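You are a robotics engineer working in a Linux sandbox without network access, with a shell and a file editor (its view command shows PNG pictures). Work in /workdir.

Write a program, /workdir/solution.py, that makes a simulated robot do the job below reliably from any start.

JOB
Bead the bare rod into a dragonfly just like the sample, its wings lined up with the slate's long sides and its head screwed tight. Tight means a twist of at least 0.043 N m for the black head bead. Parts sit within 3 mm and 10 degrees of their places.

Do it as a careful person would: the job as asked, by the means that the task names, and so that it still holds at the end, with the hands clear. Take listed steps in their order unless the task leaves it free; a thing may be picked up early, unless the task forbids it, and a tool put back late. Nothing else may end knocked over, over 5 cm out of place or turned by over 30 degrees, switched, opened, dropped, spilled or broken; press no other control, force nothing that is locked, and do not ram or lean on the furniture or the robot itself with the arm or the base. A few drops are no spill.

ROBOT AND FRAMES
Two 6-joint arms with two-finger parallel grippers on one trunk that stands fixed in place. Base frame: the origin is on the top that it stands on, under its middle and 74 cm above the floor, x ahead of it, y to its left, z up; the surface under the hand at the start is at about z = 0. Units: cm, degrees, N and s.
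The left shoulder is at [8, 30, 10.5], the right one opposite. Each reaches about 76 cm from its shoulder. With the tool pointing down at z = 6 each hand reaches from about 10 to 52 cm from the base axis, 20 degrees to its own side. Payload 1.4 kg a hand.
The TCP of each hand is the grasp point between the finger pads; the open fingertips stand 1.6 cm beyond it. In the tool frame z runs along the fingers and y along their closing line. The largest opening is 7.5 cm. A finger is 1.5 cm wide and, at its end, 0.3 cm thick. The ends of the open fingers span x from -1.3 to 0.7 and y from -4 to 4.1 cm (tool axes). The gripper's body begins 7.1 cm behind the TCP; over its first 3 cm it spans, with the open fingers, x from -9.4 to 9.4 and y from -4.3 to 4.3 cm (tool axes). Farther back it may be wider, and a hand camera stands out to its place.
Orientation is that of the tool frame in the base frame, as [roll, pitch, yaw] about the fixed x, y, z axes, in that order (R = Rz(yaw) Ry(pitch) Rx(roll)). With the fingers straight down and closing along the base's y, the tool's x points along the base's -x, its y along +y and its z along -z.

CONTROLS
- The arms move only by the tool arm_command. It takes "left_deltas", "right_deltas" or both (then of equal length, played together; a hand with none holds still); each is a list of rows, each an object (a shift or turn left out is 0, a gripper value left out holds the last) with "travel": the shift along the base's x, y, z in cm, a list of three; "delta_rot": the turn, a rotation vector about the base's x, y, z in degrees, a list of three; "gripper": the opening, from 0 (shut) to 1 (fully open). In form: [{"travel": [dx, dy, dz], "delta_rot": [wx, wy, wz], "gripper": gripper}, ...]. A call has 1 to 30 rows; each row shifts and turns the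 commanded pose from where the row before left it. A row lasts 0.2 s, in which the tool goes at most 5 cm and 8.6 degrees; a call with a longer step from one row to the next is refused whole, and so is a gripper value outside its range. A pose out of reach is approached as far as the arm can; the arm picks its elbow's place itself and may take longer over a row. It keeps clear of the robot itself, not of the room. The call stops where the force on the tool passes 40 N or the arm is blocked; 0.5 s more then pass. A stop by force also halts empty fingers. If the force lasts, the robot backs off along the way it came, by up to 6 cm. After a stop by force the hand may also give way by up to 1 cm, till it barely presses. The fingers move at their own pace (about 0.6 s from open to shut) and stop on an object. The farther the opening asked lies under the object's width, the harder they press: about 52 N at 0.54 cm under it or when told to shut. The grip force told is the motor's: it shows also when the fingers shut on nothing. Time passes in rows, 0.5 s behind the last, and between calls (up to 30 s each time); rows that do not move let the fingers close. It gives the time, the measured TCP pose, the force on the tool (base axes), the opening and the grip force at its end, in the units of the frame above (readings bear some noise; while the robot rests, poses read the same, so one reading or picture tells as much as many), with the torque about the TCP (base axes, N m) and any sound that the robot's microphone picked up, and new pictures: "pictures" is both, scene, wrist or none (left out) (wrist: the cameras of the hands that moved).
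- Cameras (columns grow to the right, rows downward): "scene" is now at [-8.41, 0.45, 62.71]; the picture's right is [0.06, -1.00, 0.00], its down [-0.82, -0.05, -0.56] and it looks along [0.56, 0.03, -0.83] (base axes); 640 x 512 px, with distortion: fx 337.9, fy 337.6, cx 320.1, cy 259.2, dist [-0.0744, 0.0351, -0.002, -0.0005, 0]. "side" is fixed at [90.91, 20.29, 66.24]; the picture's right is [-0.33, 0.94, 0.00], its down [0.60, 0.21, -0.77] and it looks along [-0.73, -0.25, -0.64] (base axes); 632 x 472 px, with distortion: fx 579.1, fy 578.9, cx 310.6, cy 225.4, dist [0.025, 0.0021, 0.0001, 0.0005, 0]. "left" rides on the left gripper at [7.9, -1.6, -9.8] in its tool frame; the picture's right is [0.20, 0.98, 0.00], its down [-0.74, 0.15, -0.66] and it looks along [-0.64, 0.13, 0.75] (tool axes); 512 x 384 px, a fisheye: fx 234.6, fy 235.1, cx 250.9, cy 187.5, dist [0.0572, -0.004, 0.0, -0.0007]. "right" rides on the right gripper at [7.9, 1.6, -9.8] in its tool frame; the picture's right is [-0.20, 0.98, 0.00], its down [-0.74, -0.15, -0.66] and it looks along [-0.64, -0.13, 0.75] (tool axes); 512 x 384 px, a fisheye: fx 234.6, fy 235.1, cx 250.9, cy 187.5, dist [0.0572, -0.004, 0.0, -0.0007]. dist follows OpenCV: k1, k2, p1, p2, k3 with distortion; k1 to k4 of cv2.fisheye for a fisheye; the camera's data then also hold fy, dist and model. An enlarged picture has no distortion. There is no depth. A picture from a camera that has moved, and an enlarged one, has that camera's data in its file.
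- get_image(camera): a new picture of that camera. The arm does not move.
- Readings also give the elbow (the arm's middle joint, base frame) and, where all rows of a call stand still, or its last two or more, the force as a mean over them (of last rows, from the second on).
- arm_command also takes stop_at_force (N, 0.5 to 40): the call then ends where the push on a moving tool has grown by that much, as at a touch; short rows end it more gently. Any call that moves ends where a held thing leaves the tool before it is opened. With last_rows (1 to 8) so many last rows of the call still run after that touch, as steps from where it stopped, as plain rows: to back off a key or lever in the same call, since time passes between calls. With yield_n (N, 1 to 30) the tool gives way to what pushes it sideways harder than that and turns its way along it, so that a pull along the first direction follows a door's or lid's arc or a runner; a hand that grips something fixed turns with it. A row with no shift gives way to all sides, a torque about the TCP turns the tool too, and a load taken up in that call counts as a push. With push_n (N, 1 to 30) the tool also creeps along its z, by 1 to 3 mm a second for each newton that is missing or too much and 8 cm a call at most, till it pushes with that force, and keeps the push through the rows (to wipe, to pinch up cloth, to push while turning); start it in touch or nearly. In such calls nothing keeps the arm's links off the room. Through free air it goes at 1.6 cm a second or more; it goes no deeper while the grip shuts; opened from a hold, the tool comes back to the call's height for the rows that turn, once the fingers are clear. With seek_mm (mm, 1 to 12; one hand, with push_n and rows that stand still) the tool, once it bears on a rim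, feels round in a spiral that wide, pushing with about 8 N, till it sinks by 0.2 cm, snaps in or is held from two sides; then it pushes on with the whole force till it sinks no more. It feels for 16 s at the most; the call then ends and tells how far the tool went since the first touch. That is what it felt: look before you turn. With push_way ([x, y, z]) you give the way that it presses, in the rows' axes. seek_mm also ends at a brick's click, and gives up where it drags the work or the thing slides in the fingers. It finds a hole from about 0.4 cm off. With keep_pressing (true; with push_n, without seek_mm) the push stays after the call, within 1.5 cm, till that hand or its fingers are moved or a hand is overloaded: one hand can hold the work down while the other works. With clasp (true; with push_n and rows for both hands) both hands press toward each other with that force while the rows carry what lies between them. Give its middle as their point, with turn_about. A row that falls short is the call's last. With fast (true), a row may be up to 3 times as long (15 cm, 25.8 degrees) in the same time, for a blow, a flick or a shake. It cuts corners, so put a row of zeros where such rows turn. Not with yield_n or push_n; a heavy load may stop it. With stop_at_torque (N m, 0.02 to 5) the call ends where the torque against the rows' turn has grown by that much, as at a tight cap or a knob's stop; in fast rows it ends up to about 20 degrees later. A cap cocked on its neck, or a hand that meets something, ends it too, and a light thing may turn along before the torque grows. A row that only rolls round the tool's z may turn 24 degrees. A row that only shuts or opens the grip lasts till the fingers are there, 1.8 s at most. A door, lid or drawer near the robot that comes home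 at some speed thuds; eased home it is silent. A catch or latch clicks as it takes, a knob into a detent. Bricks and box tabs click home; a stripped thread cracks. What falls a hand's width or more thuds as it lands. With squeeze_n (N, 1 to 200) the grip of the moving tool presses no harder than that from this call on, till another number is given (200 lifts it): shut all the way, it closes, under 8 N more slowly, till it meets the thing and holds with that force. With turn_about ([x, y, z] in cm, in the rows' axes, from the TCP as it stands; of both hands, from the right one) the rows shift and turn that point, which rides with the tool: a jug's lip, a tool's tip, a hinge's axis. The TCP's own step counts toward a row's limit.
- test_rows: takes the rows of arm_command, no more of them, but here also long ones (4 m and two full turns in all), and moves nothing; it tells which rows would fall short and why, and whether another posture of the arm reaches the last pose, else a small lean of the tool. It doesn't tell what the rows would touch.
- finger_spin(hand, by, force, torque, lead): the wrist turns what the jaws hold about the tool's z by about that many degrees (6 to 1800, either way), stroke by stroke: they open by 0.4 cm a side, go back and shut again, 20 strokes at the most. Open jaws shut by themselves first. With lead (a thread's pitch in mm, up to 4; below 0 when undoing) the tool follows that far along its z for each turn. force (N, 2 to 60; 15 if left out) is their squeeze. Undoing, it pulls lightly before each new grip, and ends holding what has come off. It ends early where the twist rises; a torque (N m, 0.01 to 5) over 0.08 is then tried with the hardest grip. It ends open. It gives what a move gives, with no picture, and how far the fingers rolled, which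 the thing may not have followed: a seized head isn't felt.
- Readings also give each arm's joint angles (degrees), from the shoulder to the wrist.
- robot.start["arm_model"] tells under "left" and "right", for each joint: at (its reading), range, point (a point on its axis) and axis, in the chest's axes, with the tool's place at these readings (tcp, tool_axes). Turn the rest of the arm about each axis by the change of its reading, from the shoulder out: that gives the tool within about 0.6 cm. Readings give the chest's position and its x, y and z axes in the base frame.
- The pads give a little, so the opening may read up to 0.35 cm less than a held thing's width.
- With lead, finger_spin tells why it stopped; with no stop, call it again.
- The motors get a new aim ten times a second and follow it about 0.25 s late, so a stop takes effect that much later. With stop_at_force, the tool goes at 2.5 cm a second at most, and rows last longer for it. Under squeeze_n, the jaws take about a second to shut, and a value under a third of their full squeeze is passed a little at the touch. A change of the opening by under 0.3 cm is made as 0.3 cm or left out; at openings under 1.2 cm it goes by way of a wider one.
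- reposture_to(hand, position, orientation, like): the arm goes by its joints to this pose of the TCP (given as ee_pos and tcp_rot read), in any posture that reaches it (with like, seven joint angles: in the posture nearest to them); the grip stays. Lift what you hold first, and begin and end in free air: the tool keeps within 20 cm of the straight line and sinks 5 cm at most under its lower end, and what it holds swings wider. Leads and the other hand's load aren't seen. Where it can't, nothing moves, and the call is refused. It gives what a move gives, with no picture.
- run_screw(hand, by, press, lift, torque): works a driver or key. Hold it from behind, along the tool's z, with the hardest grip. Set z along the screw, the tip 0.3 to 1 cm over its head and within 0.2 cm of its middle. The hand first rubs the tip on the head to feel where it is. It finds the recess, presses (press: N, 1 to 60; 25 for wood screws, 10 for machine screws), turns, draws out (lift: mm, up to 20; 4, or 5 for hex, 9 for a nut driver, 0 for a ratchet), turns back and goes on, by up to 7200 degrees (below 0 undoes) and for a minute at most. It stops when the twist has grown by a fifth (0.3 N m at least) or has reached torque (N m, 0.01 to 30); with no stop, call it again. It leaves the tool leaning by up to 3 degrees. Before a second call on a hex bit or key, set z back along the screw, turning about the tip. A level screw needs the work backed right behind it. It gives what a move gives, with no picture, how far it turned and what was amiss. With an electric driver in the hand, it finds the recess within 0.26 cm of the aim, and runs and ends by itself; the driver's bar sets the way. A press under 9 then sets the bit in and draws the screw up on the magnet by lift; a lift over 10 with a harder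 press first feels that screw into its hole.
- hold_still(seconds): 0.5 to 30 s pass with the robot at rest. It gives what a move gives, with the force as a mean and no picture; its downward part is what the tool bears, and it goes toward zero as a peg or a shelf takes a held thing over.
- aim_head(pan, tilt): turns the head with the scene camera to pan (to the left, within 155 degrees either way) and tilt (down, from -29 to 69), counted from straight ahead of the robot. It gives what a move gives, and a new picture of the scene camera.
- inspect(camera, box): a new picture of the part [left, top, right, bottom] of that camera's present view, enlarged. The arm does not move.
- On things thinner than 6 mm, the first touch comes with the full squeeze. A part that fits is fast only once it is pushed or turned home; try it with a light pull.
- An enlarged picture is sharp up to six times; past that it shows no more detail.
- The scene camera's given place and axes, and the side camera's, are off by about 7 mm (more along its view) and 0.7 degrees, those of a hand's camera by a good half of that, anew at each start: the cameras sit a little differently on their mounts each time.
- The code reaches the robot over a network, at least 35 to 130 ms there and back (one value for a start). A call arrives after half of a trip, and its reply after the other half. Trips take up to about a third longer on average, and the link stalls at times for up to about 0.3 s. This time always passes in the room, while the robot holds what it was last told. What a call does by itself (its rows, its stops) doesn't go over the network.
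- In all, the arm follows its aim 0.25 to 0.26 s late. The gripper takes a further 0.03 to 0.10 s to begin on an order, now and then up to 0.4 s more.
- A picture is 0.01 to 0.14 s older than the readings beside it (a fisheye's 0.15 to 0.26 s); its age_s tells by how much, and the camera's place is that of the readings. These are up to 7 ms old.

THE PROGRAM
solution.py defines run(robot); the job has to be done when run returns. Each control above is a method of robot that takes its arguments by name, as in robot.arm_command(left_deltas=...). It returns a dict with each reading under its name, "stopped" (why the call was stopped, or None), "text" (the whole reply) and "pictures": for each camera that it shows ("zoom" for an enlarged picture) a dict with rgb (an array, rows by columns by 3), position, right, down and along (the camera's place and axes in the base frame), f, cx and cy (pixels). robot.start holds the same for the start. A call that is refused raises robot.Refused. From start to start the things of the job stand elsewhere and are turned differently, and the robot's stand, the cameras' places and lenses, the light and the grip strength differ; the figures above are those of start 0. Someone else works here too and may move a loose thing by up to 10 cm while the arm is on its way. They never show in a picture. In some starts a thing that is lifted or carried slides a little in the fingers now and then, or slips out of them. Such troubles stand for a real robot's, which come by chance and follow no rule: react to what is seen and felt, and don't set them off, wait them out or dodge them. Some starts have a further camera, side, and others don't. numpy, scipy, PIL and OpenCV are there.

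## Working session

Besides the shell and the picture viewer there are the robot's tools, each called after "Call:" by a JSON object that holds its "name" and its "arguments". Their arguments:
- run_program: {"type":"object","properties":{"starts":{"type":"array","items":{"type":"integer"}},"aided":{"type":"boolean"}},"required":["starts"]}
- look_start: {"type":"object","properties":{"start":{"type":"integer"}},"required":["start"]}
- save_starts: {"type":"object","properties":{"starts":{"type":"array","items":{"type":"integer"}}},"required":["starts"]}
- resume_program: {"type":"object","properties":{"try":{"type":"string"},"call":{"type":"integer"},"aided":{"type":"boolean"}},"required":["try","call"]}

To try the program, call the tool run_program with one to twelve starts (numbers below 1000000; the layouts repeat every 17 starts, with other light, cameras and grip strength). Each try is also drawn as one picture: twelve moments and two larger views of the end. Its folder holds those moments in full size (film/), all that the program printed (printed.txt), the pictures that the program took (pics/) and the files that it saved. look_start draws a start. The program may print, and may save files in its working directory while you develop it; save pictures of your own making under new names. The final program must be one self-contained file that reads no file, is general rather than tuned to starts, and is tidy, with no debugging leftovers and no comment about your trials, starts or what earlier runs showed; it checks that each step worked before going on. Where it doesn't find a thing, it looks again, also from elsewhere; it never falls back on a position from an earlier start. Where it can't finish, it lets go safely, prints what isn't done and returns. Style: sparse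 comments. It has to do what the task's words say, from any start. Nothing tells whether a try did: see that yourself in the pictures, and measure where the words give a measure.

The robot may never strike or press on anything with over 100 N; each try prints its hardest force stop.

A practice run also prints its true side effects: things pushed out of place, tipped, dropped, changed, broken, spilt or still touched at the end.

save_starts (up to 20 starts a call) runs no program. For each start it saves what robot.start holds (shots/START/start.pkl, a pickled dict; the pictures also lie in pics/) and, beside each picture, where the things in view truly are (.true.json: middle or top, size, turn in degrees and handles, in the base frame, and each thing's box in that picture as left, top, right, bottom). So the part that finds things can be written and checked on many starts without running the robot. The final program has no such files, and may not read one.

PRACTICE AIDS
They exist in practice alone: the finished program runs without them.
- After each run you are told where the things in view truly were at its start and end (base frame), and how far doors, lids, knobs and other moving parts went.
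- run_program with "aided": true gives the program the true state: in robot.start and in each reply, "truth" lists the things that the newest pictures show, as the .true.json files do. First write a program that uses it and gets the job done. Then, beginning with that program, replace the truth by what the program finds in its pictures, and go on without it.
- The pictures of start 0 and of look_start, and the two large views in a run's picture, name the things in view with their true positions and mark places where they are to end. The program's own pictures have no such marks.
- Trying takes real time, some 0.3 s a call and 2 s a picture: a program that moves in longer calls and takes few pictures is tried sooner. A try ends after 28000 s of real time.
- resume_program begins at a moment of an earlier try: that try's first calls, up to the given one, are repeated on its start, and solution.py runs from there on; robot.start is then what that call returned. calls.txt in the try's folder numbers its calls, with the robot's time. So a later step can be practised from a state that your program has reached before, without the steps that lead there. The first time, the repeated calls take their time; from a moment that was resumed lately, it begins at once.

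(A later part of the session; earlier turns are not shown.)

```bash
cd /workdir && cat src/b_vision.py
```

```text
# ---------------------------------------------------------------- the things, and how to see them


@dataclass(eq=False)
class Shape:
    """A convex solid about its middle. Its colour is a hue with a spread, 'dark' or 'pale'."""
    name: str
    points: np.ndarray
    colour: object
    blades: tuple = ()

    def __post_init__(self):
        self.radius, self.height = self.points[:, 0].max(), np.ptp(self.points[:, 2])


def lathe(profile):
    radii, heights = np.array(profile).T
    rings = np.exp(2j * np.pi * np.arange(48) / 48) * radii[:, None]
    return np.c_[rings.real.ravel(), rings.imag.ravel(), np.repeat(heights, 48)]


def block(size):
    return (np.array(list(np.ndindex(2, 2, 2))) - 0.5) * size


def barrel(name, diameter, height, colour):
    r, h = diameter / 2, height / 2
    half = [(r - 0.02, 0.45 * h), (r - 0.07, h - 0.13), (r - 0.12, h - 0.04), (r - 0.2, h)]
    return Shape(name, lathe([(r, 0)] + half + [(a, -b) for a, b in half]), colour)


def wing_pair(name, colour, length, width, sweep):
    hub = barrel(name, 1.5, 1.2, colour)
    blade = lathe([(1, -0.08), (1, 0.08)])[:, [0, 2, 1]]
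    blade[:, 2] *= width / 2 * (1 + 0.15 * blade[:, 0]) * (1 - 0.2 * blade[:, 0] ** 2)
    blade[:, 0] = np.interp(blade[:, 0], [-1, 1], [hub.radius, length])
    hub.blades = tuple(Shape('blade', blade @ turn(Y * sweep) * [side, 1, 1], colour) for side in (1, -1))
    return hub


def rod_shape(length):
    """The rod's free length, below its tip."""
    return Shape('rod', lathe([(0.2, -length), (0.2, -0.18), (0.07, 0)]), (43, 11))


SHAPES = {s.name: s for s in (
    barrel('purple', 1.3, 1.6, (275, 22)), barrel('blue', 1.5, 1.4, (225, 16)), barrel('green', 1.5, 1.4, (118, 26)),
    barrel('orange', 1.7, 1.4, (23, 9)), barrel('gold', 1.8, 1.0, (44, 9)), barrel('teal', 2.2, 1.6, (176, 20)),
    barrel('red', 1.5, 1.4, (2, 9)), barrel('yellow', 1.5, 1.4, (44, 9)),
    wing_pair('pink', (335, 15), 5.5, 1.7, -13), wing_pair('white', 'pale', 6.55, 1.8, 9),
    Shape('head', lathe([(0.62, -1), (0.96, -0.78), (1.08, -0.3), (1.1, 0.05), (1.06, 0.4), (0.86, 0.83), (0.3, 1.02)]),
          'dark'))}
HEAD = SHAPES['head']
BELT_DOTS, BELT_RADIUS, BELT_HEIGHT = 22, 1.11, 0.05
BOARD_SIZE, SLATE_SIZE, ROD_LENGTH = np.array([62, 29, 1.0]), np.array([11, 8, 1.8]), 15.2
FELT = Shape('felt', block([60.8, 27.8, 0]), 'pale')
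SLATE = Shape('slate', block(SLATE_SIZE) - Z * SLATE_SIZE / 2, 'dark')


def axes_along(axis):
    return turn_between(Z, axis + 1e-9 * X)


class View:
    """A picture with its camera: pose.R holds the right, down and forward axes."""

    def __init__(self, picture, pose=None):
        self.rgb = np.asarray(picture['rgb'], np.float32) / 255
        self.pose = pose or camera_pose(picture)
        self.f = np.array([picture['f'], picture.get('fy', picture['f'])])
        self.centre = np.array([picture['cx'], picture['cy']], float)
        self.model, self.dist = picture.get('model'), picture.get('dist')
        self.size = np.array(self.rgb.shape[1::-1])
        smooth = cv2.GaussianBlur(self.rgb, (0, 0), 0.9)
        self.hsv = cv2.cvtColor(smooth, cv2.COLOR_RGB2HSV)
        self.lab = cv2.cvtColor(smooth, cv2.COLOR_RGB2Lab) * np.float32([0.7, 1, 1])
        self.likenesses = {}

    def pixels(self, points):
        local = self.pose.into(points)
        flat, k = local[..., :2] / np.maximum(local[..., 2:], 1e-3), self.dist
        r = norm(flat, axis=-1, keepdims=True) + 1e-9
        if self.model == 'fisheye':
            a = np.arctan(r)
            flat = flat / r * a * np.polyval([*k[::-1], 1], a * a)
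        elif self.model:
            flat = flat * np.polyval([k[4], k[1], k[0], 1], np.minimum(r * r, 2))
        return flat * self.f + self.centre

    def on_level(self, pixels, z):
        """Where the rays through pixels of an enlarged picture reach the height z."""
        flat = (np.asarray(pixels) - self.centre) / self.f
        rays = flat @ self.pose.R.T[:2] + self.pose.R[:, 2]
        return self.pose.p + rays * (z - self.pose.p[2]) / rays[..., 2:]

    def around(self, point, reach):
        """The part of an enlarged picture within reach of a point."""
        half = reach * self.scale_at(point)
        low = np.clip(self.pixels(point) - half, 0, self.size - 8).astype(int)
        cx, cy = self.centre - low
        rgb = self.rgb[low[1]:low[1] + int(2 * half), low[0]:low[0] + int(2 * half)]
        return View({'rgb': rgb * 255, 'f': self.f[0], 'cx': cx, 'cy': cy}, self.pose)

    def scale_at(self, point):
        return self.f[0] / self.pose.into(point)[2]

    def likeness(self, shape):
        """How well each pixel fits the shape's colour, from 0 to 1."""
        if shape.colour not in self.likenesses:
            hue, saturation, value = self.hsv.transpose(2, 0, 1)
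            if shape.colour == 'dark':
                fit = np.clip(1.4 - value / 0.45, 0, 1) * np.clip(1.5 - saturation * value / 0.12, 0, 1)
            elif shape.colour == 'pale':
                fit = np.clip(1.2 - saturation / 0.4, 0, 1) * np.clip(value / 0.15 - 1, 0, 1)
            else:
                fit = saturation * np.exp(-0.5 * np.square((wrap(hue - shape.colour[0]) / shape.colour[1]) ** 2))
                fit *= np.clip(saturation * value / 0.03 - 0.4, 0, 1)
            self.likenesses[shape.colour] = fit.astype(np.float32)
        return self.likenesses[shape.colour]


def camera_pose(picture):
    axes = np.array([picture[k] for k in ('right', 'down', 'along')]).T
    return Pose(np.array(picture['position'], float), turn(turn_of(axes)))


def sample(image, pixels):
    pixels = np.asarray(pixels, np.float32)
    return cv2.remap(image, pixels[..., 0], pixels[..., 1], cv2.INTER_LINEAR, borderMode=cv2.BORDER_REPLICATE)


def outline(view, shape, pose, hidden=None, count=72):
    """Points on the shape's silhouette, with their outward normals in the picture."""
    points = pose.out(shape.points)
    pixels = view.pixels(points)
    hull = cv2.convexHull(pixels.astype(np.float32), returnPoints=False)[:, 0]
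    hull = np.r_[hull, hull[0]]
    sides = np.diff(pixels[hull], axis=0)
    lengths = norm(sides, axis=1)
    if shape.name == 'rod':
        low = shape.points[hull, 2] < -0.3
        lengths = lengths * np.where(low[1:] & low[:-1], 0, np.where(low[1:] | low[:-1], 1, 1 + 1.5 * shape.height))
    ends = np.r_[0, np.cumsum(lengths + 1e-9)]
    where = np.interp((np.arange(count) + 0.5) / count * ends[-1], ends, np.arange(len(hull)))
    i, share = where.astype(int), where[:, None] % 1
    spots = points[hull[i]] * (1 - share) + points[hull[i + 1]] * share
    normals = unit(sides[i, ::-1] * [1, -1])
    seen = np.ones(count, bool) if hidden is None else ~hidden(spots - pose.p)
    return (spots[seen], normals[seen]) if seen.sum() > 12 else (spots, normals)


def strength(gradient):
    return gradient / (gradient + 1.5)


def search(view, shape, guess, reach, hidden=None, depths=(1,), count=2):
    """The best few places for the shape within reach of the guess, across the line of sight."""
    shrink = min(1, 22 / view.scale_at(guess.p) * (2 if shape.name == 'rod' else 1))
    lab, colour = (cv2.resize(a, None, fx=shrink, fy=shrink, interpolation=cv2.INTER_AREA)
                   for a in (view.lab, view.likeness(shape)))
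    lab = cv2.GaussianBlur(lab, (0, 0), 0.7)
    gx, gy = cv2.Sobel(lab, -1, 1, 0) / 8, cv2.Sobel(lab, -1, 0, 1) / 8
    slopes = [norm(gx * float(np.cos(a)) + gy * float(np.sin(a)), axis=2) for a in np.arange(8) * np.pi / 8]
    edges = [strength(np.maximum(slopes[k] - slopes[k - 4], 0)) for k in range(8)]
    half = int(reach * view.scale_at(guess.p) * shrink) + 2
    grid = np.dstack(np.meshgrid(*[np.arange(-half, half + 1, dtype=np.float32)] * 2))

    def window(image, pixel):
        shift = np.float32([[1, 0, pixel[0] - half], [0, 1, pixel[1] - half]])
        return cv2.warpAffine(image, shift, grid.shape[:2], flags=cv2.INTER_LINEAR | cv2.WARP_INVERSE_MAP)

    poses = [Pose(view.pose.p + (guess.p - view.pose.p) * depth, guess.R) for depth in depths]
    scores = []
    for pose in poses:
        spots, normals = outline(view, shape, pose, hidden, 48)
        pixels = (view.pixels(spots) + 0.5) * shrink - 0.5
        total = sum(window(edges[round(bearing(n) / 22.5) % 8], p) + window(colour, p - 2 * n)
                    - 0.7 * window(colour, p + 2 * n) for p, n in zip(pixels, normals))
        scores.append(total / len(spots) - 0.12 * (norm(grid, axis=2) / half) ** 2)
    scores, found = np.array(scores), []
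    for _ in range(count):
        k, row, column = np.unravel_index(scores.argmax(), scores.shape)
        offset = grid[row, column]
        found.append(poses[k].shifted(view.pose.R[:, :2] @ offset / shrink / view.scale_at(poses[k].p)))
        scores[:, norm(grid - offset, axis=2) < 5] = -9
    return found


def find_edges(view, shape, pixels, normals, span):
    """For each silhouette pixel: how far out the likeliest edge lies, and how clear it is."""
    steps = np.arange(-span - 3, span + 3.1, 0.5)
    line = pixels[:, None] + normals[:, None] * steps[:, None]
    side = normals[:, None, ::-1] * [1.5, -1.5]
    lab, colour = (sum(sample(a, line + k * side) for k in (-1, 0, 1)) / 3 for a in (view.lab, view.likeness(shape)))
    slope = norm(lab[:, 7:-5] - lab[:, 5:-7], axis=2)
    fall = colour[:, :-12] - colour[:, 12:]
    gate = np.clip(0.6 + 2 * fall, 0.1, 1) if shape.colour in ('dark', 'pale') else np.clip(0.12 + 3 * fall, 0.02, 1)
    steps = steps[6:-6]
    best = (np.sqrt(slope) * gate * np.exp(-0.4 * (steps / span) ** 2)).argmax(1)
    rows = np.arange(len(best))
    return steps[best], strength(slope[rows, best]) * gate[rows, best] * (np.abs(steps[best]) < span)


def refine(view, shape, start, prior, depth_spread, lean_spread, hidden=None, slack=0.06):
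    """Fits the silhouette to the picture's edges. Gives the pose and the share of it that they confirm."""
    sight = unit(prior.p - view.pose.p)
    pull = np.zeros((4, 6))
    pull[0, :3], pull[1:, 3:] = sight / depth_spread, np.eye(3) / np.radians(lean_spread)
    pose, rough = start, max(2.0, round(slack * view.scale_at(start.p)))
    for span in (1.5 * rough, rough, rough, 3, 2.5, 2.5):
        spots, normals = outline(view, shape, pose, hidden)
        pixels = view.pixels(spots)
        gaps, clarity = find_edges(view, shape, pixels, normals, span)
        by_shift = np.stack([np.sum((view.pixels(spots + 0.01 * e) - pixels) * normals, 1) for e in (X, Y, Z)], 1) * 100
        J = np.hstack([by_shift, np.cross(spots - pose.p, by_shift)])
        astray = pull @ np.r_[prior.p - pose.p, np.radians(turn_of(prior.R @ pose.R.T))]
        step = np.zeros(6)
        for width in (span, span / 2, span / 3):
            weight = 0.6 * np.sqrt(clarity) / (1 + ((gaps - J @ step) / width) ** 2)
            step = np.linalg.lstsq(np.vstack([J * weight[:, None], pull]), np.r_[gaps * weight, astray], rcond=None)[0]
        pose = Pose(pose.p + step[:3], turn(np.degrees(step[3:])) @ pose.R)
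    return pose, np.mean(clarity * np.exp(-((gaps - J @ step) / 1.6) ** 2))


def tint(view, shape, pose, hidden=None):
    """The mean colour likeness inside the silhouette."""
    spots, normals = outline(view, shape, pose, hidden)
    inward = normals[:, None] * np.array([[0.2], [0.4], [0.6]]) * min(shape.radius, 0.6) * view.scale_at(pose.p)
    return float(sample(view.likeness(shape), view.pixels(spots)[:, None] - inward).mean())


def on_belt(angles, heights=0):
    ring = BELT_RADIUS * np.exp(1j * np.radians(angles))
    return np.stack(np.broadcast_arrays(ring.real, ring.imag, BELT_HEIGHT + heights), -1)


def fit_belt(view, start, prior, depth_spread, lean_spread):
    """The head's pose from its belt of gold dots, with a dot on its x axis, and the number of dots that fit."""
    pitch, pose, sight = 360 / BELT_DOTS, start, unit(start.p - view.pose.p)
    for _ in range(2):
        angles = bearing(pose.into(view.pose.p)) + np.arange(-68, 68.1, 0.5)
        heights = np.arange(-0.45, 0.45, 0.01)
        pixels = view.pixels(pose.out(on_belt(angles, heights[:, None])))
        strip = sample(view.lab[..., 2], pixels)
        peaks = cv2.GaussianBlur(strip, (0, 0), 6, sigmaY=8) - cv2.GaussianBlur(strip, (0, 0), 16, sigmaY=8)
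        tops = (peaks == cv2.dilate(peaks, np.ones((181, 41)))) & (peaks > max(0.5, 0.25 * peaks.max()))
        tops[:, :18] = tops[:, -18:] = False
        rows, columns = np.nonzero(tops)
        if len(rows) < 4:
            return start, 0
        beat = np.exp(2j * np.pi * angles[columns] / pitch - ((angles[columns] - angles.mean()) / 30) ** 2)
        phase = np.angle(beat.sum()) / 2 / np.pi * pitch
        dots = on_belt(np.round((angles[columns] - phase) / pitch) * pitch)
        base, scale = pose @ Pose(0 * Z, turn(Z * phase)), view.scale_at(pose.p)

        def moved(x):
            return Pose(base.p + x[:3], turn(x[3:]) @ base.R)

        def misfit(x):
            trial = moved(x)
            return np.r_[(view.pixels(trial.out(dots)) - pixels[rows, columns]).ravel() / scale / 0.012,
                         np.cross(trial.p - start.p, sight) / 0.04, (trial.p - prior.p) @ sight / depth_spread,
                         np.cross(trial.R[:, 2], prior.R[:, 2]) / np.radians(lean_spread)]

        fit = least_squares(misfit, np.zeros(6), loss='cauchy', f_scale=2, x_scale=[1, 1, 1, 50, 50, 50])
        pose, count = moved(fit.x), int(np.sum(norm(fit.fun[:2 * len(dots)].reshape(-1, 2), axis=1) < 3))
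    return (pose, count) if count >= 4 else (start, 0)


def locate(view, shape, guess, reach, depth_spread, lean_spread, hidden=None):
    """The shape's pose near the guess, and a score from 0 to 1."""
    span = depth_spread / norm(guess.p - view.pose.p)
    depths = 1 + 0.05 * np.arange(-round(span / 0.035), round(span / 0.035) + 1) if shape.name != 'rod' else (1,)
    fits = []
    for start in search(view, shape, guess, reach, hidden, depths):
        pose, score = refine(view, shape, start, guess, depth_spread, lean_spread, hidden)
        score *= min(1, tint(view, shape, pose, hidden) / 0.3)
        if shape is HEAD and view.scale_at(pose.p) > 40:
            pose, dots = fit_belt(view, pose, guess, depth_spread, lean_spread)
            score += 0.04 * dots
        fits.append((pose, score))
    return max(fits, key=lambda fit: fit[1])


def hole_contrast(view, shape, pose):
    """How much darker the middle of the end that faces the camera is than the ring around it."""
    eye = unit(pose.into(view.pose.p))
    end = np.sign(eye[2]) * shape.height / 2
    inner, outer = (sample(view.hsv[..., 2], view.pixels(pose.out(lathe([(r, end)])))[None]) for r in (0.1, 0.45))
    return (1 - np.median(inner) / (np.median(outer) + 0.01)) * min(1, abs(eye[2]) / 0.35)


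def belt_contrast(view, pose):
    angles = bearing(pose.into(view.pose.p)) + np.arange(-70, 70, 2.0)
    rows = sample(view.lab[..., 2], view.pixels(pose.out(on_belt(angles, np.array([[-0.3], [0], [0.3]])))))
    return np.clip(np.clip(rows[1] - np.maximum(rows[0], rows[2]), -15, 15).mean() / 8, 0, 1)


def agreement(view, shape, pose):
    """How well edges and colours bear the silhouette out just where it is."""
    spots, normals = outline(view, shape, pose, count=48)
    pixels, step = view.pixels(spots)[None], max(1, view.scale_at(pose.p) / 25)

    def change(image, way):
        return sample(image, pixels + step * way)[0] - sample(image, pixels - step * way)[0]

    slope = norm(change(view.lab, normals), axis=1) - norm(change(view.lab, normals[:, ::-1] * [1, -1]), axis=1)
    return np.mean(strength(np.maximum(slope, 0) / 2) - change(view.likeness(shape), 2 * normals))


def wing_direction(view, shape, hub, yaws=np.arange(-90, 90, 1.5)):
    """The hub's pose, turned about its axis until the blades fit, and how well they do."""
    poses = [hub @ Pose(0 * Z, turn(Z * yaw)) for yaw in yaws]
    scores = [np.mean([agreement(view, blade, pose) for blade in shape.blades]) for pose in poses]
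    return poses[np.argmax(scores)], max(scores) - np.median(scores)


def identify(view, shape, middle, reach, depth_spread):
    """The pose of a loose bead that may stand, lean or lie, and its score."""
    axes = [Z] + [heading(a) for a in range(0, 180, 30)] + [unit(heading(a) + 1.3 * Z) for a in range(0, 360, 90)]
    fits = []
    for axis in axes:
        guess = Pose(middle, axes_along(axis))
        start = search(view, shape, guess, reach, count=1)[0]
        pose, score = refine(view, shape, start, guess, depth_spread, 2 if axis is Z else 10)
        marks = belt_contrast(view, pose) if shape is HEAD else hole_contrast(view, shape, pose)
        score = (score + 0.4 * marks) * min(1, tint(view, shape, pose) / 0.3)
        fits.append((pose, score + (0.1 if axis is Z else -0.08 * min(1, abs(pose.R[2, 2]) / 0.4))))
    return max(fits, key=lambda fit: fit[1])
```

```bash
cd /workdir && cat src/c_arm.py src/d_survey.py
```

```text
# ---------------------------------------------------------------- one arm

FULL_OPENING = 7.5
CORNER = np.array([0.7, 0, 1.6])  # the fingertips' lowest edge when the tool leans forward
FINGER_OUTLINE = np.array([[-0.7, 0, 0], [0, 0, 0], [0, 0.11, 0], [0, 0.16, 0.06], [0, 0.24, 0.07], [0, 0.31, 0.02],
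                           [0, 0.36, -0.12]])
STICTION = np.array([[-0.35, -1.5, -0.9, -1.0, -0.7, -0.7], [0.35, 1.05, 0.85, 0.8, 0.7, 0.7]])
NUDGE_SCATTER = np.array([0.15, 0.25, 0.3, 0.25, 0.15, 0.2])


class Arm:
    def __init__(self, robot, name):
        self.robot, self.name = robot, name
        start = robot.start
        chest = Pose(np.array(start['chest position']), np.array(start['chest axes']).T)
        self.chain = Chain(start['arm_model'][name], chest)
        self.lean = np.eye(3)  # true tool axes in the axes that the motors tell
        self.lean_spread = np.eye(3) * 4.0 ** 2
        self.read(start)
        self.aim = self.q.copy()
        self.lens = View(start['pictures'][name])
        self.mount = self.told.inverse() @ self.lens.pose
        self.stopped = None

    def read(self, reply):
        def value(key):
            return np.array(reply[f'{self.name}_{key}'])

        self.told = Pose(value('ee_pos'), Rotation.from_euler('xyz', value('tcp_rot'), degrees=True).as_matrix())
        self.q = value('joint angles')[Chain.USED]
        self.width = float(value('width'))
        self.force, self.torque = value('wrist_force'), value('wrist_torque')

    @property
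    def tool(self):
        return Pose(self.told.p, self.told.R @ self.lean)

    def solve(self, poses, seed=None):
        return self.chain.solve([Pose(g.p, g.R @ self.lean.T) for g in poses], seed)

    def learn_vertical(self, seen, spread, sight=None):
        """Corrects the tool's axes by a direction that is truly upright; with sight, only about that line."""
        axes = np.array([X, Y] if sight is None else [unit(sight * [1, 1, 0])])
        H = axes @ self.tool.R
        self.lean_spread += np.eye(3) * 0.3 ** 2
        gain = self.lean_spread @ H.T @ np.linalg.inv(H @ self.lean_spread @ H.T + np.eye(len(H)) * spread ** 2)
        self.lean = self.lean @ turn(gain @ axes @ turn_of(turn_between(seen, Z)))
        self.lean_spread -= gain @ H @ self.lean_spread

    def play(self, postures, opening=None, **options):
        """Commands the postures, one to a row."""
        postures = np.array(postures)
        for first in range(0, len(postures), 30):
            part = postures[first:first + 30]
            p, R, _, _ = self.chain.forward(np.vstack([self.aim, part]))
            turns = turn_of(R[1:] @ R[:-1].transpose(0, 2, 1))
            rows = [{'travel': a.tolist(), 'delta_rot': b.tolist()} for a, b in zip(np.diff(p, axis=0), turns)]
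            if opening is not None:
                rows[0]['gripper'] = float(np.clip(opening / FULL_OPENING, 0, 1))
            reply = self.robot.arm_command(**{f'{self.name}_deltas': rows}, **options)
            self.read(reply)
            self.heard = reply['text'].partition('heard:')[2].partition('\n')[0]
            self.stopped = reply['stopped'] or ('out of reach' in reply['text'] or None)
            self.aim = self.q.copy() if self.stopped else part[-1]
            if self.stopped:
                break

    def follow(self, path, speed=3.5, **options):
        """Goes through the postures at speed (cm a row), leading each joint by its friction."""
        path = np.vstack([self.q, path])
        fine = np.vstack([np.linspace(a, b, 12, endpoint=False) for a, b in zip(path, path[1:])] + [path[-1:]])
        p, R, _, _ = self.chain.forward(fine)
        turns = norm(turn_of(R[1:] @ R[:-1].transpose(0, 2, 1)), axis=1)
        clock = np.r_[0, np.cumsum(np.maximum(norm(np.diff(p, axis=0), axis=1) / speed, turns / 5) + 1e-6)]
        count = int(np.ceil(clock[-1])) + 2
        pace = np.minimum(1, np.minimum(np.arange(count) + 1, count - np.arange(count)) / 3)
        ticks = np.cumsum(pace) / pace.sum() * clock[-1]
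        rows = np.stack([np.interp(ticks, clock, column) for column in fine.T], 1)
        way = np.clip(np.diff(np.vstack([self.q, rows]), axis=0) / pace[:, None] * pace.sum() / 0.4, -1, 1)
        led = rows + np.abs(way) * np.where(way < 0, *STICTION)
        self.play(self.short_steps([*led, led[-1], led[-1], rows[-1]]), **options)

    def short_steps(self, postures):
        p, R, _, _ = self.chain.forward(np.vstack([self.aim, postures]))
        sizes = np.maximum(norm(np.diff(p, axis=0), axis=1) / 4.7,
                           norm(turn_of(R[1:] @ R[:-1].transpose(0, 2, 1)), axis=1) / 8.2)
        return np.vstack([np.linspace(a, b, int(size) + 2)[1:] for a, b, size in zip([self.aim, *postures], postures, sizes)])

    def glide(self, goal, speed=1.5, **options):
        """Goes in a straight line, as far as the arm reaches."""
        start = self.tool
        twist = turn_of(goal.R @ start.R.T)
        shares = np.linspace(0, 1, int(norm(goal.p - start.p) / 2 + norm(twist) / 8) + 2)[1:]
        path, _ = self.solve([Pose(start.p + s * (goal.p - start.p), turn(s * twist) @ start.R) for s in shares], self.q)
        self.follow(path, speed, **options)

    def nudge(self, change, boost=0, **options):
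        goal = self.q + change
        led = goal + np.abs(np.sign(change)) * np.where(change < 0, *STICTION) * (1 + boost)
        self.play(self.short_steps([led, led, led, goal]), **options)

    def jacobian(self, point):
        """Shift of the point and turn of the tool for one degree of each joint."""
        _, _, joints, axes = self.chain.forward(self.q)
        return np.hstack([np.radians(np.cross(axes[0], point - joints[0])), axes[0]]).T

    def settle(self, goal, across=0.1, height=0.15, lean=2.0, tries=8, point=CORNER):
        """Nudges few joints at a time, while friction holds the others, until the point is in its place."""
        weight = 1 / np.array([across, across, height, lean, lean, lean])
        boost = np.zeros(6)
        for attempt in range(tries + 1):
            tool = self.tool
            error = np.r_[goal.out(point) - tool.out(point), turn_of(goal.R @ tool.R.T)] * weight
            if max(norm(error[:2]), abs(error[2]), norm(error[3:])) < 1:
                return True
            if attempt == tries:
                return False
            J = self.jacobian(tool.out(point)) * weight[:, None]
            choices = []
            for code in range(1, 64):
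                used = (code >> np.arange(6)) % 2 > 0
                change = np.zeros(6)
                change[used] = np.linalg.solve(J[:, used].T @ J[:, used] + 0.02 * np.eye(used.sum()), J[:, used].T @ error)
                scatter = np.sum((J[:, used] * NUDGE_SCATTER[used]) ** 2)
                choices.append((np.sum((error - J @ change) ** 2) + 0.4 * scatter + 0.05 * used.sum(), code, change))
            change, before = min(choices)[2], self.q
            change = np.clip(self.q + change, self.chain.low - 2, self.chain.high + 1) - self.q
            self.nudge(change, boost)
            moved = (self.q - before) * np.sign(change)
            boost += 0.2 * (np.abs(change) > 0.02) * (moved < 0.4 * np.abs(change)) - 0.15 * (moved > np.abs(change) + 0.25)

    def grip(self, opening, squeeze=200):
        self.play([self.aim] * 2, opening, squeeze_n=squeeze)

    def look(self, point, zoom=6):
        self.lens.pose = self.tool @ self.mount
        return enlarge(self.robot, self.name, self.lens, point, np.array([512, 512]) / zoom)

    def cover(self, middle, camera):
        """Tells which points, given from the middle of a thing in the jaws, the fingers hide from the camera."""
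        tool, half = self.tool, self.width / 2
        eye = tool.into(camera)

        def hidden(offsets):
            points = middle + offsets @ tool.R
            covered = np.zeros(len(points), bool)
            for y in (-half - 0.4, -half, half, half + 0.4):
                share = (y - points[:, 1]) / (eye[1] - points[:, 1] + 1e-9)
                x, _, z = (points + share[:, None] * (eye - points) - CORNER).T
                covered |= (share > 0) & (x < 0.1) & (z < 0.1) & (x > 1.1 * z - 1.3)
            return covered

        return hidden

    def calibrate(self):
        """Finds the camera's place on the hand from the two fingertips."""
        tips, found = [CORNER + side * self.width / 2 * Y for side in (-1, 1)], []
        for tip in tips:
            view = self.look(self.tool.out(tip))
            view.pose = self.mount
            found.append((view, find_fingertip(view, tip)))
        if any(pixel is None for _, pixel in found):
            return False

        def moved(x):
            return Pose(self.mount.p + x[:3], turn(x[3:]) @ self.mount.R)

        def misfit(x):
            for view, _ in found:
                view.pose = moved(x)
            return np.concatenate([view.pixels(tip) - pixel for tip, (view, pixel) in zip(tips, found)] + [x / 0.4])

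        x = least_squares(misfit, np.zeros(6)).x
        if norm(x[:3]) > 2.3 or norm(x[3:]) > 2.5:
            return False
        self.mount = moved(x)
        return True


def enlarge(robot, camera, lens, point, size):
    size = np.minimum(size, lens.size)
    middle = np.clip(lens.pixels(point), size / 2, lens.size - size / 2)
    box = np.r_[middle - size / 2, middle + size / 2].round().astype(int).tolist()
    return View(robot.inspect(camera=camera, box=box)['pictures']['zoom'], lens.pose)


def find_fingertip(view, tip):
    """The pixel where the pad's edge meets the end of the dark finger."""
    side = np.sign(tip[1])
    corners = view.pixels(tip + FINGER_OUTLINE * [1, side, 1])
    value, origin = view.hsv[..., 2] * 70, view.pixels(tip)
    gx, gy = cv2.Sobel(value, -1, 1, 0) / 8, cv2.Sobel(value, -1, 0, 1) / 8
    grid = np.dstack(np.meshgrid(*[np.arange(-180, 181)] * 2))
    votes = []
    for a, b in zip(corners, corners[1:]):
        normal = side * unit(b - a)[::-1] * [1, -1]
        rise = strength(np.maximum(gx * normal[0] + gy * normal[1], 0)).astype(np.float32)
        votes += [sample(rise, grid + pixel) for pixel in np.linspace(a, b, int(norm(b - a) ** 0.6) + 2)[1:-1]]
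    votes = np.mean(votes, 0)
    return origin + grid.reshape(-1, 2)[votes.argmax()] if votes.max() > 0.3 else None
# ---------------------------------------------------------------- the table as the head camera sees it


def mosaic(robot, lens, half_width, f=1550):
    """One sharp picture of the table, pieced together from enlarged ones."""
    local = lens.pose.into([[x, y, 0] for x in (1, 84) for y in (-half_width, half_width)] + [[64, 0, 21]])
    flat = local[:, :2] / local[:, 2:] * f
    low, size = flat.min(0), np.ptp(flat, axis=0).astype(int)
    canvas = np.zeros((size[1], size[0], 3), np.float32)
    columns, rows = np.ceil(size / (0.92 * lens.size)).astype(int)
    for cell in np.ndindex(columns, rows):
        middle = low + (np.array(cell) + 0.5) * size / [columns, rows]
        tile = enlarge(robot, 'scene', lens, lens.pose.out([*middle, f]), lens.size * lens.f / f)
        scale = f / tile.f
        cv2.warpAffine(tile.rgb * 255, np.c_[np.diag(scale), -low - scale * tile.centre], tuple(size), canvas,
                       borderMode=cv2.BORDER_TRANSPARENT)
    return View({'rgb': canvas, 'f': f, 'cx': -low[0], 'cy': -low[1]}, lens.pose)


@dataclass(eq=False)
class Part:
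    shape: Shape
    pose: Pose  # z runs through the hole, x along the wings
    score: float = 1.0


def rectangles(view, feature, z, size, band, count):
    """Level poses of the rectangles at height z whose inside stands out most in the feature."""
    step, middle = 0.3, np.array([42, 0, z])
    grid = np.dstack([*np.meshgrid(*[np.arange(-48, 48, step)] * 2), np.zeros((320, 320))])
    feature, best = cv2.blur(feature, (5, 5)), []
    for yaw in np.arange(-90, 90, 60 / size[0]):
        frame = Pose(middle, turn(Z * yaw))
        plan, sides = sample(feature, view.pixels(frame.out(grid))), []
        for axis in (0, 1):
            kernel = np.roll([round(band / step), round(size[1 - axis] / step)], axis)
            strip = cv2.blur(plan, tuple(kernel))
            for sign in (1, -1):
                inner, outer = (np.roll(strip, sign * round((size[axis] + b) / 2 / step), 1 - axis) for b in (-band, band))
                sides.append(inner - outer)
        score = np.mean(sides, 0) + np.min(sides, 0)
        for _ in range(count):
            cell = np.unravel_index(score.argmax(), score.shape)
            best.append((score[cell], Pose(frame.out(grid[cell]), frame.R)))
            score[norm(grid - grid[cell], axis=2) < size[1]] = -9
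    found = []
    for _, pose in sorted(best, key=lambda b: -b[0]):
        if all(norm(pose.p - other.p) > 0.9 * size[1] for other in found):
            found.append(pose)
    return found[:count]


def level(pose, z):
    return Pose(np.array([*pose.p[:2], z]), turn(Z * bearing(pose.R[:, 0])))


def find_board(view):
    """The board's pose. Since the board lies level, this also sets the camera's height and slant right."""
    coolness = np.log((view.rgb[..., 2] + 0.05) / (view.rgb[..., 0] + 0.05))
    guess = rectangles(view, coolness, BOARD_SIZE[2], np.ptp(FELT.points, axis=0), 1.2, 1)[0]
    rough, _ = refine(view, FELT, guess, guess, 2, 2, slack=0.6)
    board, score = refine(view, FELT, rough, guess, 2, 2, slack=0.2)
    if score < 0.15:
        return None
    slant = turn_between(board.R[:, 2], Z)
    board = board.turned(slant, view.pose.p)
    view.pose = view.pose.turned(slant, view.pose.p).shifted(Z * (BOARD_SIZE[2] - board.p[2]))
    return level(board, BOARD_SIZE[2])


def find_slates(view):
    """Poses of the tops of the bare stand and of the sample's, which bears a label."""
    top, found = BOARD_SIZE[2] + SLATE_SIZE[2], []
    darkness = -np.log(np.clip(view.hsv[..., 2], 0.25, 1))
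    for guess in rectangles(view, darkness, top - SLATE_SIZE[2] / 2, SLATE_SIZE + 0.7, 1.5, 4):
        guess = level(guess, top)
        pose, score = refine(view, SLATE, guess, guess, 0.1, 3, slack=0.4)
        pose = level(Pose(view.on_level(view.pixels(pose.p), top), pose.R), top)
        face = np.dstack([*np.meshgrid(np.linspace(-4, 4, 17), [-3, -2.5, -2, 2, 2.5, 3]), np.zeros((6, 17))])
        values = sample(view.hsv[..., 2], view.pixels(pose.out(face)))
        found.append((score, np.percentile(values, 85) / (np.percentile(values, 25) + 0.01), pose))
    found = sorted(found, key=lambda f: -f[0])[:2]
    return [pose for _, _, pose in sorted(found, key=lambda f: f[1])] if found[1][0] > 0.25 else None


def floor_under(board, point):
    return BOARD_SIZE[2] * np.all(np.abs(board.into(point))[..., :2] < BOARD_SIZE[:2] / 2, axis=-1)


def stacked(slate, shapes):
    """The parts as they sit on a slate's rod."""
    tops = np.cumsum([s.height for s in shapes])
    return [Part(s, slate.shifted(Z * (top - s.height / 2))) for s, top in zip(shapes, tops)]


def blobs(view, shape, free):
    """Pixels that may be the middle of such a bead."""
    scale = view.f[0] / view.pose.p[2] * 0.8
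    fit = view.likeness(shape)
    if shape.colour in ('dark', 'pale'):
        value = np.log(view.hsv[..., 2] + 0.1) * (1 if shape.colour == 'pale' else -1)
        near, far = (cv2.blur(value, (int(k * shape.radius * scale),) * 2) for k in (1.5, 4))
        peaks, least = (near - far) * cv2.blur(fit, (int(scale),) * 2) * free, 0.05
    else:
        mask = (fit > (0.62 if 15 < shape.colour[0] < 60 else 0.3)) * free
        peaks, least = cv2.GaussianBlur(mask.astype(np.float32), (0, 0), 0.5 * scale), 0.1
    rows, columns = np.nonzero((peaks > least) & (peaks == cv2.dilate(peaks, np.ones((int(2.2 * scale),) * 2))))
    return np.c_[columns, rows][np.argsort(-peaks[rows, columns])]


def find_parts(view, board, fixed, shapes):
    """Loose parts in the view; the silhouettes of the fixed ones are left out."""
    free = np.zeros(view.rgb.shape[:2], np.uint8)
    ground = view.on_level(np.dstack(np.meshgrid(*[np.arange(0, n, 4) for n in view.size])), 0)
    free |= cv2.resize(np.all(np.abs(ground[..., :2] - [43, 0]) < [40, 45], axis=2).astype(np.uint8), tuple(view.size))
    for part in fixed:
        for solid in (part.shape, *part.shape.blades):
            points = part.pose.out(solid.points)
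            if view.pose.into(points)[:, 2].min() > 3:
                hull = cv2.convexHull(view.pixels(points).astype(np.int32))
                cv2.fillConvexPoly(free, hull, 0)
                cv2.polylines(free, [hull], True, 0, int(0.5 * view.scale_at(part.pose.p)) + 1)
    found = []
    for shape in shapes:
        for pixel in blobs(view, shape, free)[:25 if shape is HEAD else 8]:
            rest = 1.9 if shape.blades else shape.height / 2
            middle = view.on_level(pixel, floor_under(board, view.on_level(pixel, rest + 0.8)) + rest)
            near = view.around(middle, 8 if shape.blades else 3)
            if shape.blades:
                pose, score = locate(near, shape, Pose(middle, np.eye(3)), 0.5, 0.3, 2)
                pose, blades = wing_direction(near, shape, pose)
                score = 0.5 * score + 0.3 * hole_contrast(near, shape, pose) + blades
            elif shape is HEAD and near.around(middle, 1.2).likeness(SHAPES['gold']).max() < 0.35:
                continue
            else:
                pose, score = identify(near, shape, middle, 0.6, 0.2)
            found.append(Part(shape, pose, score))
    return distinct(found)


def distinct(parts):
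    kept = []
    for part in sorted(parts, key=lambda p: -p.score):
        single = part.shape is HEAD or part.shape.blades
        if part.score > 0.3 and all(norm(part.pose.p - k.pose.p) > 1.2 and not (single and k.shape is part.shape) for k in kept):
            kept.append(part)
    return kept
```

```bash
cd /workdir && cat build.py dbg.py mos.py lay.py t5.py t6.py exp/common.py exp/proto.py exp/e2.py exp/e5.py exp/e6.py
```

```text
import glob,sys
src='\n'.join(open(f).read().rstrip('\n')+'\n\n' for f in sorted(glob.glob('/workdir/src/*.py'))).rstrip('\n')+'\n'
open('/workdir/lib.py','w').write(src)
extra=''.join('\n\n'+open(f).read() for f in sys.argv[1:])
open('/workdir/solution.py','w').write(src+extra)
compile(src+extra,'solution.py','exec')
import json,numpy as np,cv2
from PIL import Image
np.set_printoptions(precision=2,suppress=True,linewidth=170)
def load(f):
    d=json.load(open(f.replace('.png','.json')));d=d.get('camera',d) if isinstance(d.get('camera'),dict) else d;d['rgb']=np.array(Image.open(f).convert('RGB'));return d
def tile(ims,cols=4,size=400,out='/workdir/v/m.png'):
    rows=(len(ims)+cols-1)//cols;W=np.zeros((rows*size,cols*size,3),np.uint8)
    for i,im in enumerate(ims):
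        s=size/max(im.shape[:2]);im=cv2.resize(im,(int(im.shape[1]*s),int(im.shape[0]*s)),interpolation=cv2.INTER_AREA if s<1 else cv2.INTER_CUBIC)
        W[i//cols*size:i//cols*size+im.shape[0],i%cols*size:i%cols*size+im.shape[1]]=im
    Image.fromarray(W).save(out)
def draw(view,pts,text='',crop=None,flip=False,size=400):
    im=(view.rgb*255).astype(np.uint8);pts=[np.atleast_2d(p) for p in pts]
    if crop:
        c=np.vstack(pts);m=(c.max(0)+c.min(0))/2;half=max(np.ptp(c,axis=0).max()/2*crop,20)
    else: m=view.size/2;half=view.size.max()/2
    s=size/2/half*(-1 if flip else 1);M=np.float32([[s,0,size/2-s*m[0]],[0,s,size/2-s*m[1]]])
    im=cv2.warpAffine(im,M,(size,size),flags=cv2.INTER_CUBIC)
    for P,col in zip(pts,[(0,255,0),(255,0,0),(0,255,255),(255,0,255),(255,255,0)]*20):
        for p in P: cv2.circle(im,tuple(int(v) for v in np.clip(((p-m)*s+size/2)*16,-1e6,1e6)),16,col,-1,cv2.LINE_AA,4)
    for i,l in enumerate(text.split('\n')):
        cv2.putText(im,l,(2,12+14*i),0,.42,(0,0,0),3);cv2.putText(im,l,(2,12+14*i),0,.42,(255,255,255))
    return im
from lib import *
import dbg,pickle,glob,lay
def mosaics():
    for f in sorted(glob.glob('/workdir/runs/*/mosaic.pkl')):
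        s=int(f.split('start')[1].split('/')[0]);yield s,View(pickle.load(open(f,'rb'))[0]),lay.truth(s%17)
import json,glob,numpy as np
def truth(s):
    out={}
    for f in glob.glob(f'/workdir/shots/{s}/pics/*.true.json'):
        for t in json.load(open(f))['things']: out[(t['name'],tuple(t['centre']))]=t
    return list(out.values())
if __name__=='__main__':
  for s in range(17):
    T=truth(s); b=[t for t in T if 'board' in t['name']][0]
    line=f"{s} board{b['centre'][:2]} {b['yaw']} n={len(T)}:"
    for t in T:
        if any(k in t['name'] for k in('board','stand','sample')):continue
        c=t['centre'];rr=np.hypot(c[0]-6,c[1]+30);rl=np.hypot(c[0]-6,c[1]-30)
        if min(rr,rl)>60 or t['tilt'] not in(0,180) or ('head' in t['name'] and t['tilt']) or ('wing' in t['name'] and abs(t['foot_top_z'][0]-1.3)>.05 and 'pink' in t['name']):
            line+=f" | {t['name'].split()[0]} {c} t{t['tilt']} y{t['yaw']:.0f} R{rr:.0f} L{rl:.0f}"
    print(line)
from mos import *
import time,sys
ORDER=[SHAPES[n] for n in 'purple blue green blue green orange gold pink teal white gold head'.split()]
def nm(t): return next(n for n in list(SHAPES)+['board','stand','sample'] if n in t['name'])
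for s,v,T in mosaics():
    if sys.argv[1:] and str(s) not in sys.argv:continue
    t0=time.time();G={nm(t):t for t in T};b=find_board(v);st,sa=find_slates(v);off=(st.p-G['stand']['centre'])*[1,1,0]
    e=lambda p,n:f"{(p.p-G[n]['centre']-off)[:2]} {wrap(bearing(p.R[:,0])-G[n]['yaw'],180):.1f}"
    t1=time.time()
    P=find_parts(v,b,stacked(sa,ORDER)+[Part(SLATE,st),Part(SLATE,sa),Part(rod_shape(15),st.shifted(Z*15.2))],SHAPES.values())
    print(s,off[:2],e(b,'board'),e(st,'stand'),e(sa,'sample'),f'{t1-t0:.1f} {time.time()-t1:.1f}')
    left=list(P);lo=9;worst=0
    for t in T:
        n=nm(t)
        if n not in SHAPES:continue
        c=[p for p in left if p.shape.name==n and norm((p.pose.p-off-t['centre'])[:2])<1.5]
        if not c:print('   MISSING',n,t['centre']);continue
        p=c[0];left.remove(p);tl=angle(p.pose.R[:,2],Z);d=p.pose.p-off-t['centre'];lo=min(lo,p.score);worst=max(worst,norm(d[:2]))
        dy=wrap(bearing(p.pose.R[:,0])-t['yaw'],180) if p.shape.blades else 0
        if abs(wrap(tl-t['tilt'],180))>12 or norm(d[:2])>.7 or p.score<.5 or abs(dy)>4 or t['tilt']%180>10:print('   ',n,f"{p.score:.2f} tilt {tl:.0f}/{t['tilt']} dyaw {dy:.0f}",d)
    print(f'    low {lo:.2f} worst {worst:.2f} extra',[(p.shape.name,round(float(p.score),2),p.pose.p.round().tolist()[:2]) for p in left])
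from mos import *
ims=[]
for s,v,T in mosaics():
    if s not in(19,21,23):continue
    coolness = np.log((v.rgb[..., 2] + 0.05) / (v.rgb[..., 0] + 0.05))
    g = rectangles(v, coolness, 1, np.ptp(FELT.points, axis=0), 1.2, 1)[0]
    r,s1=refine(v, FELT, g, g, 2, 2, slack=0.6);b,s2=refine(v,FELT,r,g,2,2,slack=.2);print(s,g.p,s1,s2,b.p,b.R[:,2])
    sl=find_slates(v)
    ims.append(dbg.draw(v,[v.pixels(outline(v,FELT,b)[0]),v.pixels(outline(v,FELT,g)[0])]+[v.pixels(outline(v,SLATE,x)[0]) for x in sl]+[blobs(v,SHAPES['white'],1)[:8]],size=520))
    t=[t for t in T if 'white' in t['name']][0];n=v.around(np.array(t['centre']),8);sh=SHAPES['white']
    p,sc=locate(n,sh,Pose(np.array(t['centre'])-Z*.5,np.eye(3)),2,.3,2);p,bl=wing_direction(n,sh,p);print(sc,bl,hole_contrast(n,sh,p))
    ims.append(dbg.draw(n,[n.pixels(outline(n,x,p,count=24)[0]) for x in(sh,*sh.blades)],size=520))
dbg.tile(ims[::2]+ims[1::2],3,520)
import sys,os,pickle,time
sys.path.insert(0,'/workdir')
import dbg
from PIL import Image
os.makedirs('dbg',exist_ok=True)
_n=[0]
def save_dbg(im,tag):
    _n[0]+=1;Image.fromarray(im).save(f'dbg/{_n[0]:03d}_{tag}.jpg',quality=90)
_locate=locate
def locate(view,shape,guess,reach,ds,ls,hidden=None):
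    pose,score=_locate(view,shape,guess,reach,ds,ls,hidden)
    save_dbg(dbg.draw(view,[view.pixels(outline(view,shape,pose,hidden)[0]),view.pixels(guess.p)],f'{_n[0]+1} {shape.name} {score:.2f} d{norm(pose.p-view.pose.p):.2f}\n{pose.p} {pose.R[:,2]}',flip=view.pose.R[2,1]>0,size=512),shape.name)
    return pose,score
def truth(robot,name,cams=('scene',)):
    for c in cams:
        t=robot.get_image(camera=c)['truth'];t=t['things'] if isinstance(t,dict) else t
        t=[x for x in t if any(n in x['name'] for n in name.split(','))]
        if t: return t
    return []
def tr(robot,name,cam='scene'):
    print('   TRUE',' | '.join(f"{x['name'].split()[0]} {x['centre']} y{x['yaw']} t{x['tilt']}" for x in truth(robot,name,(cam,))))
def at(point,R,tp=CORNER): return Pose(np.array(point,float)-R@tp,R)
def go(a,pose,**k):
    q,ok=a.solve([pose]);a.follow(q,**k)
    if not ok[0] or a.stopped: print('go',ok,a.stopped)
def pick(a,shape,c,az,tilt,squeeze=12,clear=0.25):
    R=attitude(az,tilt);f=heading(az);thing=Pose(np.array(c,float),np.eye(3))
    corner=lambda:thing.p+Z*(clear-shape.height/2)-0.2*f
    go(a,at(corner()+Z*14-2*f,R),opening=2*shape.radius+2.2)
    a.glide(at(corner()+Z*3.5-1.5*f,R))
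    for zoom,reach in((3,3),(6,.5)):
        v=a.look(thing.p,zoom);thing,sc=locate(v,shape,Pose(thing.p,np.eye(3)),reach,1.2,5)
    print('seen',thing.p,thing.R[:,2],sc)
    local=a.tool.inverse()@thing;a.learn_vertical(thing.R[:,2],1.5);thing=a.tool@local
    print('corrected',thing.p,turn_of(a.lean))
    for dz in(0.6,0):
        g=at(corner()+Z*dz,R)
        if dz:a.glide(g);print('glide err',a.tool.out(CORNER)-g.out(CORNER))
        t=a.settle(g,.15,.12);print('settle',t,a.tool.out(CORNER)-g.out(CORNER),a.force)
        v=a.look(thing.p);thing,sc=locate(v,shape,Pose(thing.p,np.eye(3)),1,.6,4,a.cover(a.tool.into(thing.p),v.pose.p));print('seen',thing.p,thing.R[:,2],sc)
    a.grip(0,squeeze);print('width',a.width)
    held=a.tool.inverse()@thing;held.p[1]=0
    a.glide(a.tool.shifted(Z*5));print('width',a.width)
    g=a.tool@held;v=a.look(g.p);thing,sc=locate(v,shape,g,.6,.4,4,a.cover(held.p,v.pose.p))
    print('held',held.p,held.R[:,2],a.tool.into(thing.p),(a.tool.inverse()@thing).R[:,2],sc)
    return held
def measure(a,b,shape,held,tips,reach,length=3):
    rows=[];rhs=[];rod=rod_shape(length)
    for c in(a,b):
        if reach>2:
            v=c.look(tips[c.name],3);r,s1=locate(v,rod,Pose(tips[c.name],np.eye(3)),reach,1,4);tips[c.name]=r.p
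        g=(a.tool@held).shifted(tips[c.name]-tips[a.name])
        v=c.look((tips[c.name]+g.p)/2,5);r,s1=locate(v,rod,Pose(tips[c.name],np.eye(3)),1,1,4)
        t,s2=locate(v,shape,g,1.5,.7,4,a.cover(held.p,v.pose.p))
        mouth=t.out([0,0,-shape.height/2]);d=unit(r.p-v.pose.p);rng=norm(mouth-v.pose.p)
        off=(unit(mouth-v.pose.p)-d)*rng
        P=np.eye(3)-np.outer(d,d);rows.append(P);rhs.append(P@off)
        print(f'  {c.name} rod {s1:.2f} {norm(r.p-v.pose.p):.2f} {r.R[:,2]} bead {s2:.2f} {rng:.2f} {t.R[:,2]} off {off}')
        if c is a:own=mouth
        else: tips[c.name]=r.p
    off=np.linalg.lstsq(np.vstack(rows),np.concatenate(rhs),rcond=None)[0]
    tips[a.name]=(a.tool@held).out([0,0,-shape.height/2])-off
    print(' offset',off);return off
def run(robot):
    L,R=Arm(robot,'left'),Arm(robot,'right')
    for a in(L,R):
        m=a.mount;print(a.calibrate(),a.mount.p-m.p,turn_of(a.mount.R@m.R.T))
    go(L,at([45,33,25],attitude(-10,50)))
    go(L,at([53,25,20],attitude(-45,50)))
    for z,zs in((18.5,(18,15.5)),(12.5,(13,10.5)),(7,(7.5,4.5))):
        L.glide(at([53,24,z],attitude(-45,50)))
        for k in zs:L.look(np.array([54,15.5,k]))
    L.glide(at([50,28,25],attitude(-30,50)))
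    tip=np.array([37.5,5.5,18])
    go(R,at(tip-15*heading(60)+Z*2,attitude(60,45)),opening=7.5)
    sh=SHAPES['purple'];held=pick(L,sh,[34.8,16.5,1.8],-25,35);tr(robot,'purple','left')
    A=attitude(-38,35);mouth=held.out([0,0,-sh.height/2])
    L.glide(L.tool.shifted(Z*16),3);go(L,at(tip+Z*2,A,mouth))
    tips={'left':tip.copy(),'right':tip.copy()}
    measure(L,R,sh,held,tips,3);tr(robot,'purple,stand','left')
    for k in range(3):
        g=at(tips['left']+Z*.45,A,mouth);print('settle',L.settle(g,.06,.15,point=mouth),L.tool.out(mouth)-g.out(mouth))
        off=measure(L,R,sh,held,tips,1);tr(robot,'purple,stand','left')
        if norm(off[:2])<.1:break
    J=L.jacobian(L.tool.out(mouth));print(J[:3])
    d=np.zeros(6);d[1]=-(off[2]+.7)/J[2,1];L.nudge(d);print('down',L.tool.out(mouth)-tips['left'],L.force)
    measure(L,R,sh,held,tips,1);tr(robot,'purple,stand','left')
    for k in range(4):
        L.nudge(np.eye(6)[0]*.4);print('side',L.q,L.force);tr(robot,'purple,stand','left')
    L.nudge(np.eye(6)[0]*-1.7);tr(robot,'purple,stand','left')
    r=robot.arm_command(left_deltas=[{'gripper':.5}]);print(r['text'][-300:]);tr(robot,'purple,stand','left')
    L.glide(L.tool.shifted(Z*4))
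def run(robot):
    L,R=Arm(robot,'left'),Arm(robot,'right')
    for a in(L,R): a.calibrate()
    tip=np.array([37.5,5.5,18])
    L.glide(L.tool.shifted([-12,0,8]))
    go(L,at(tip-12*heading(-50)+Z*3,attitude(-50,70)),opening=7.5)
    sh=SHAPES['head'];held=pick(R,sh,[49.8,-7.9,2],27,35,8,.4);tr(robot,'black','right')
    A=attitude(75,35);mouth=held.out([0,0,-sh.height/2])
    R.glide(R.tool.shifted(Z*16),3);go(R,at(tip+Z*2,A,mouth))
    tips={'left':tip.copy(),'right':tip.copy()}
    measure(R,L,sh,held,tips,3);tr(robot,'black,stand','left')
    for k in range(3):
        g=at(tips['right']+Z*.35,A,mouth);print('settle',R.settle(g,.06,.15,point=mouth),R.tool.out(mouth)-g.out(mouth))
        off=measure(R,L,sh,held,tips,1);tr(robot,'black,stand','left')
        if norm(off[:2])<.1:break
    def show(tag):
        print(tag,R.tool.out(mouth)-tips['right'],f'az {bearing(R.tool.R[:,2]):.1f}',R.torque[2],R.width,str(R.stopped or '')[:100],end='');tr(robot,'black,stand','left')
    J=R.jacobian(R.tool.out(mouth))
    d=np.zeros(6);d[1]=-(off[2]+.3)/J[2,1];R.nudge(d);show('down');L.look(tips['left'])
    R.nudge(np.eye(6)[1]*.3);show('down');L.look(tips['left'])
    def arc(a0,a1,c,dz=0,**kw):
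        n=int(abs(a1-a0)/5)+1
        q,ok=R.solve([at(c+Z*dz*s,attitude(a0+(a1-a0)*s,35),mouth) for s in np.linspace(0,1,n+1)[1:]],R.q);R.follow(q,**kw)
    arc(75,40,R.tool.out(mouth),-.05);show('first');c=R.tool.out(held.p);R.grip(4,8)
    GP=CORNER+(Z*.55+X*.2)@attitude(0,35)
    def see(c):
        v=R.look(c);return locate(v,sh,Pose(c,np.eye(3)),1,.6,3)[0]
    azs=np.array([5,30,55,82.]);cs=[]
    for a in azs:
        R.glide(at(c,attitude(a,35),GP));p=see(c);c=p.p;cs.append(c);print('centre',a,c,p.R[:,2])
    cs=np.array(cs)
    def sweep(a0,a1,point,**kw):
        A=np.linspace(a0,a1,16)[1:]
        q,ok=R.solve([at([np.interp(a,azs,cs[:,i]) for i in range(3)],attitude(a,35),point) for a in A],R.q);R.follow(q,**kw)
    lim=[.04,.04,.04,.07,.07,.1,.1,.2,1,1,1,1];sq=4
    for k in range(50):
        p=see(cs[-1]);cs+=p.p-cs[-1];R.settle(at(p.p,attitude(82,35),GP),.1,.2,point=GP);pt=R.tool.into(p.p);pt[1]=0
        R.grip(0,sq)
        if R.width<1:break
        sweep(82,5,pt,stop_at_torque=lim[0]);st=R.stopped
        T={x['name'][:5]:x for x in truth(robot,'black,stand',('left',))};y=T['black']['yaw']-T['slate']['yaw']
        print(k,lim[0],sq,R.heard,p.p,f"ph {bearing(p.R[:,0])%(360/22):.1f} az {bearing(R.tool.R[:,2]):.0f}",R.torque[2],R.width,T['black']['centre'],y,T['slate']['yaw'],str(st or '')[:90])
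        if st or len(lim)<12 or k>36 or (k and abs(wrap(y-y0))<50):lim.pop(0)
        y0=y
        if len(lim)<4:sq*=2
        R.grip(3.6,8)
        if not lim:break
        sweep(bearing(R.tool.R[:,2]),82,GP)
    R.grip(4)
    R.glide(R.tool.shifted(Z*4))
def run(robot):
    for h,s in(('left',1),('right',-1)):
        a=Arm(robot,h);m=a.mount;print(a.calibrate(),a.mount.p-m.p,end=' ')
        a.follow(a.solve([Pose(np.array([22,s*33.,24]),attitude(s*10,50))])[0])
    r=robot.aim_head(pan=0,tilt=56);v=mosaic(robot,View(r['pictures']['scene']),31)
    pickle.dump((dict(rgb=(v.rgb*255+.5).astype(np.uint8),f=v.f[0],cx=v.centre[0],cy=v.centre[1],position=v.pose.p,right=v.pose.R[:,0],down=v.pose.R[:,1],along=v.pose.R[:,2]),r['truth']),open('mosaic.pkl','wb'))
```

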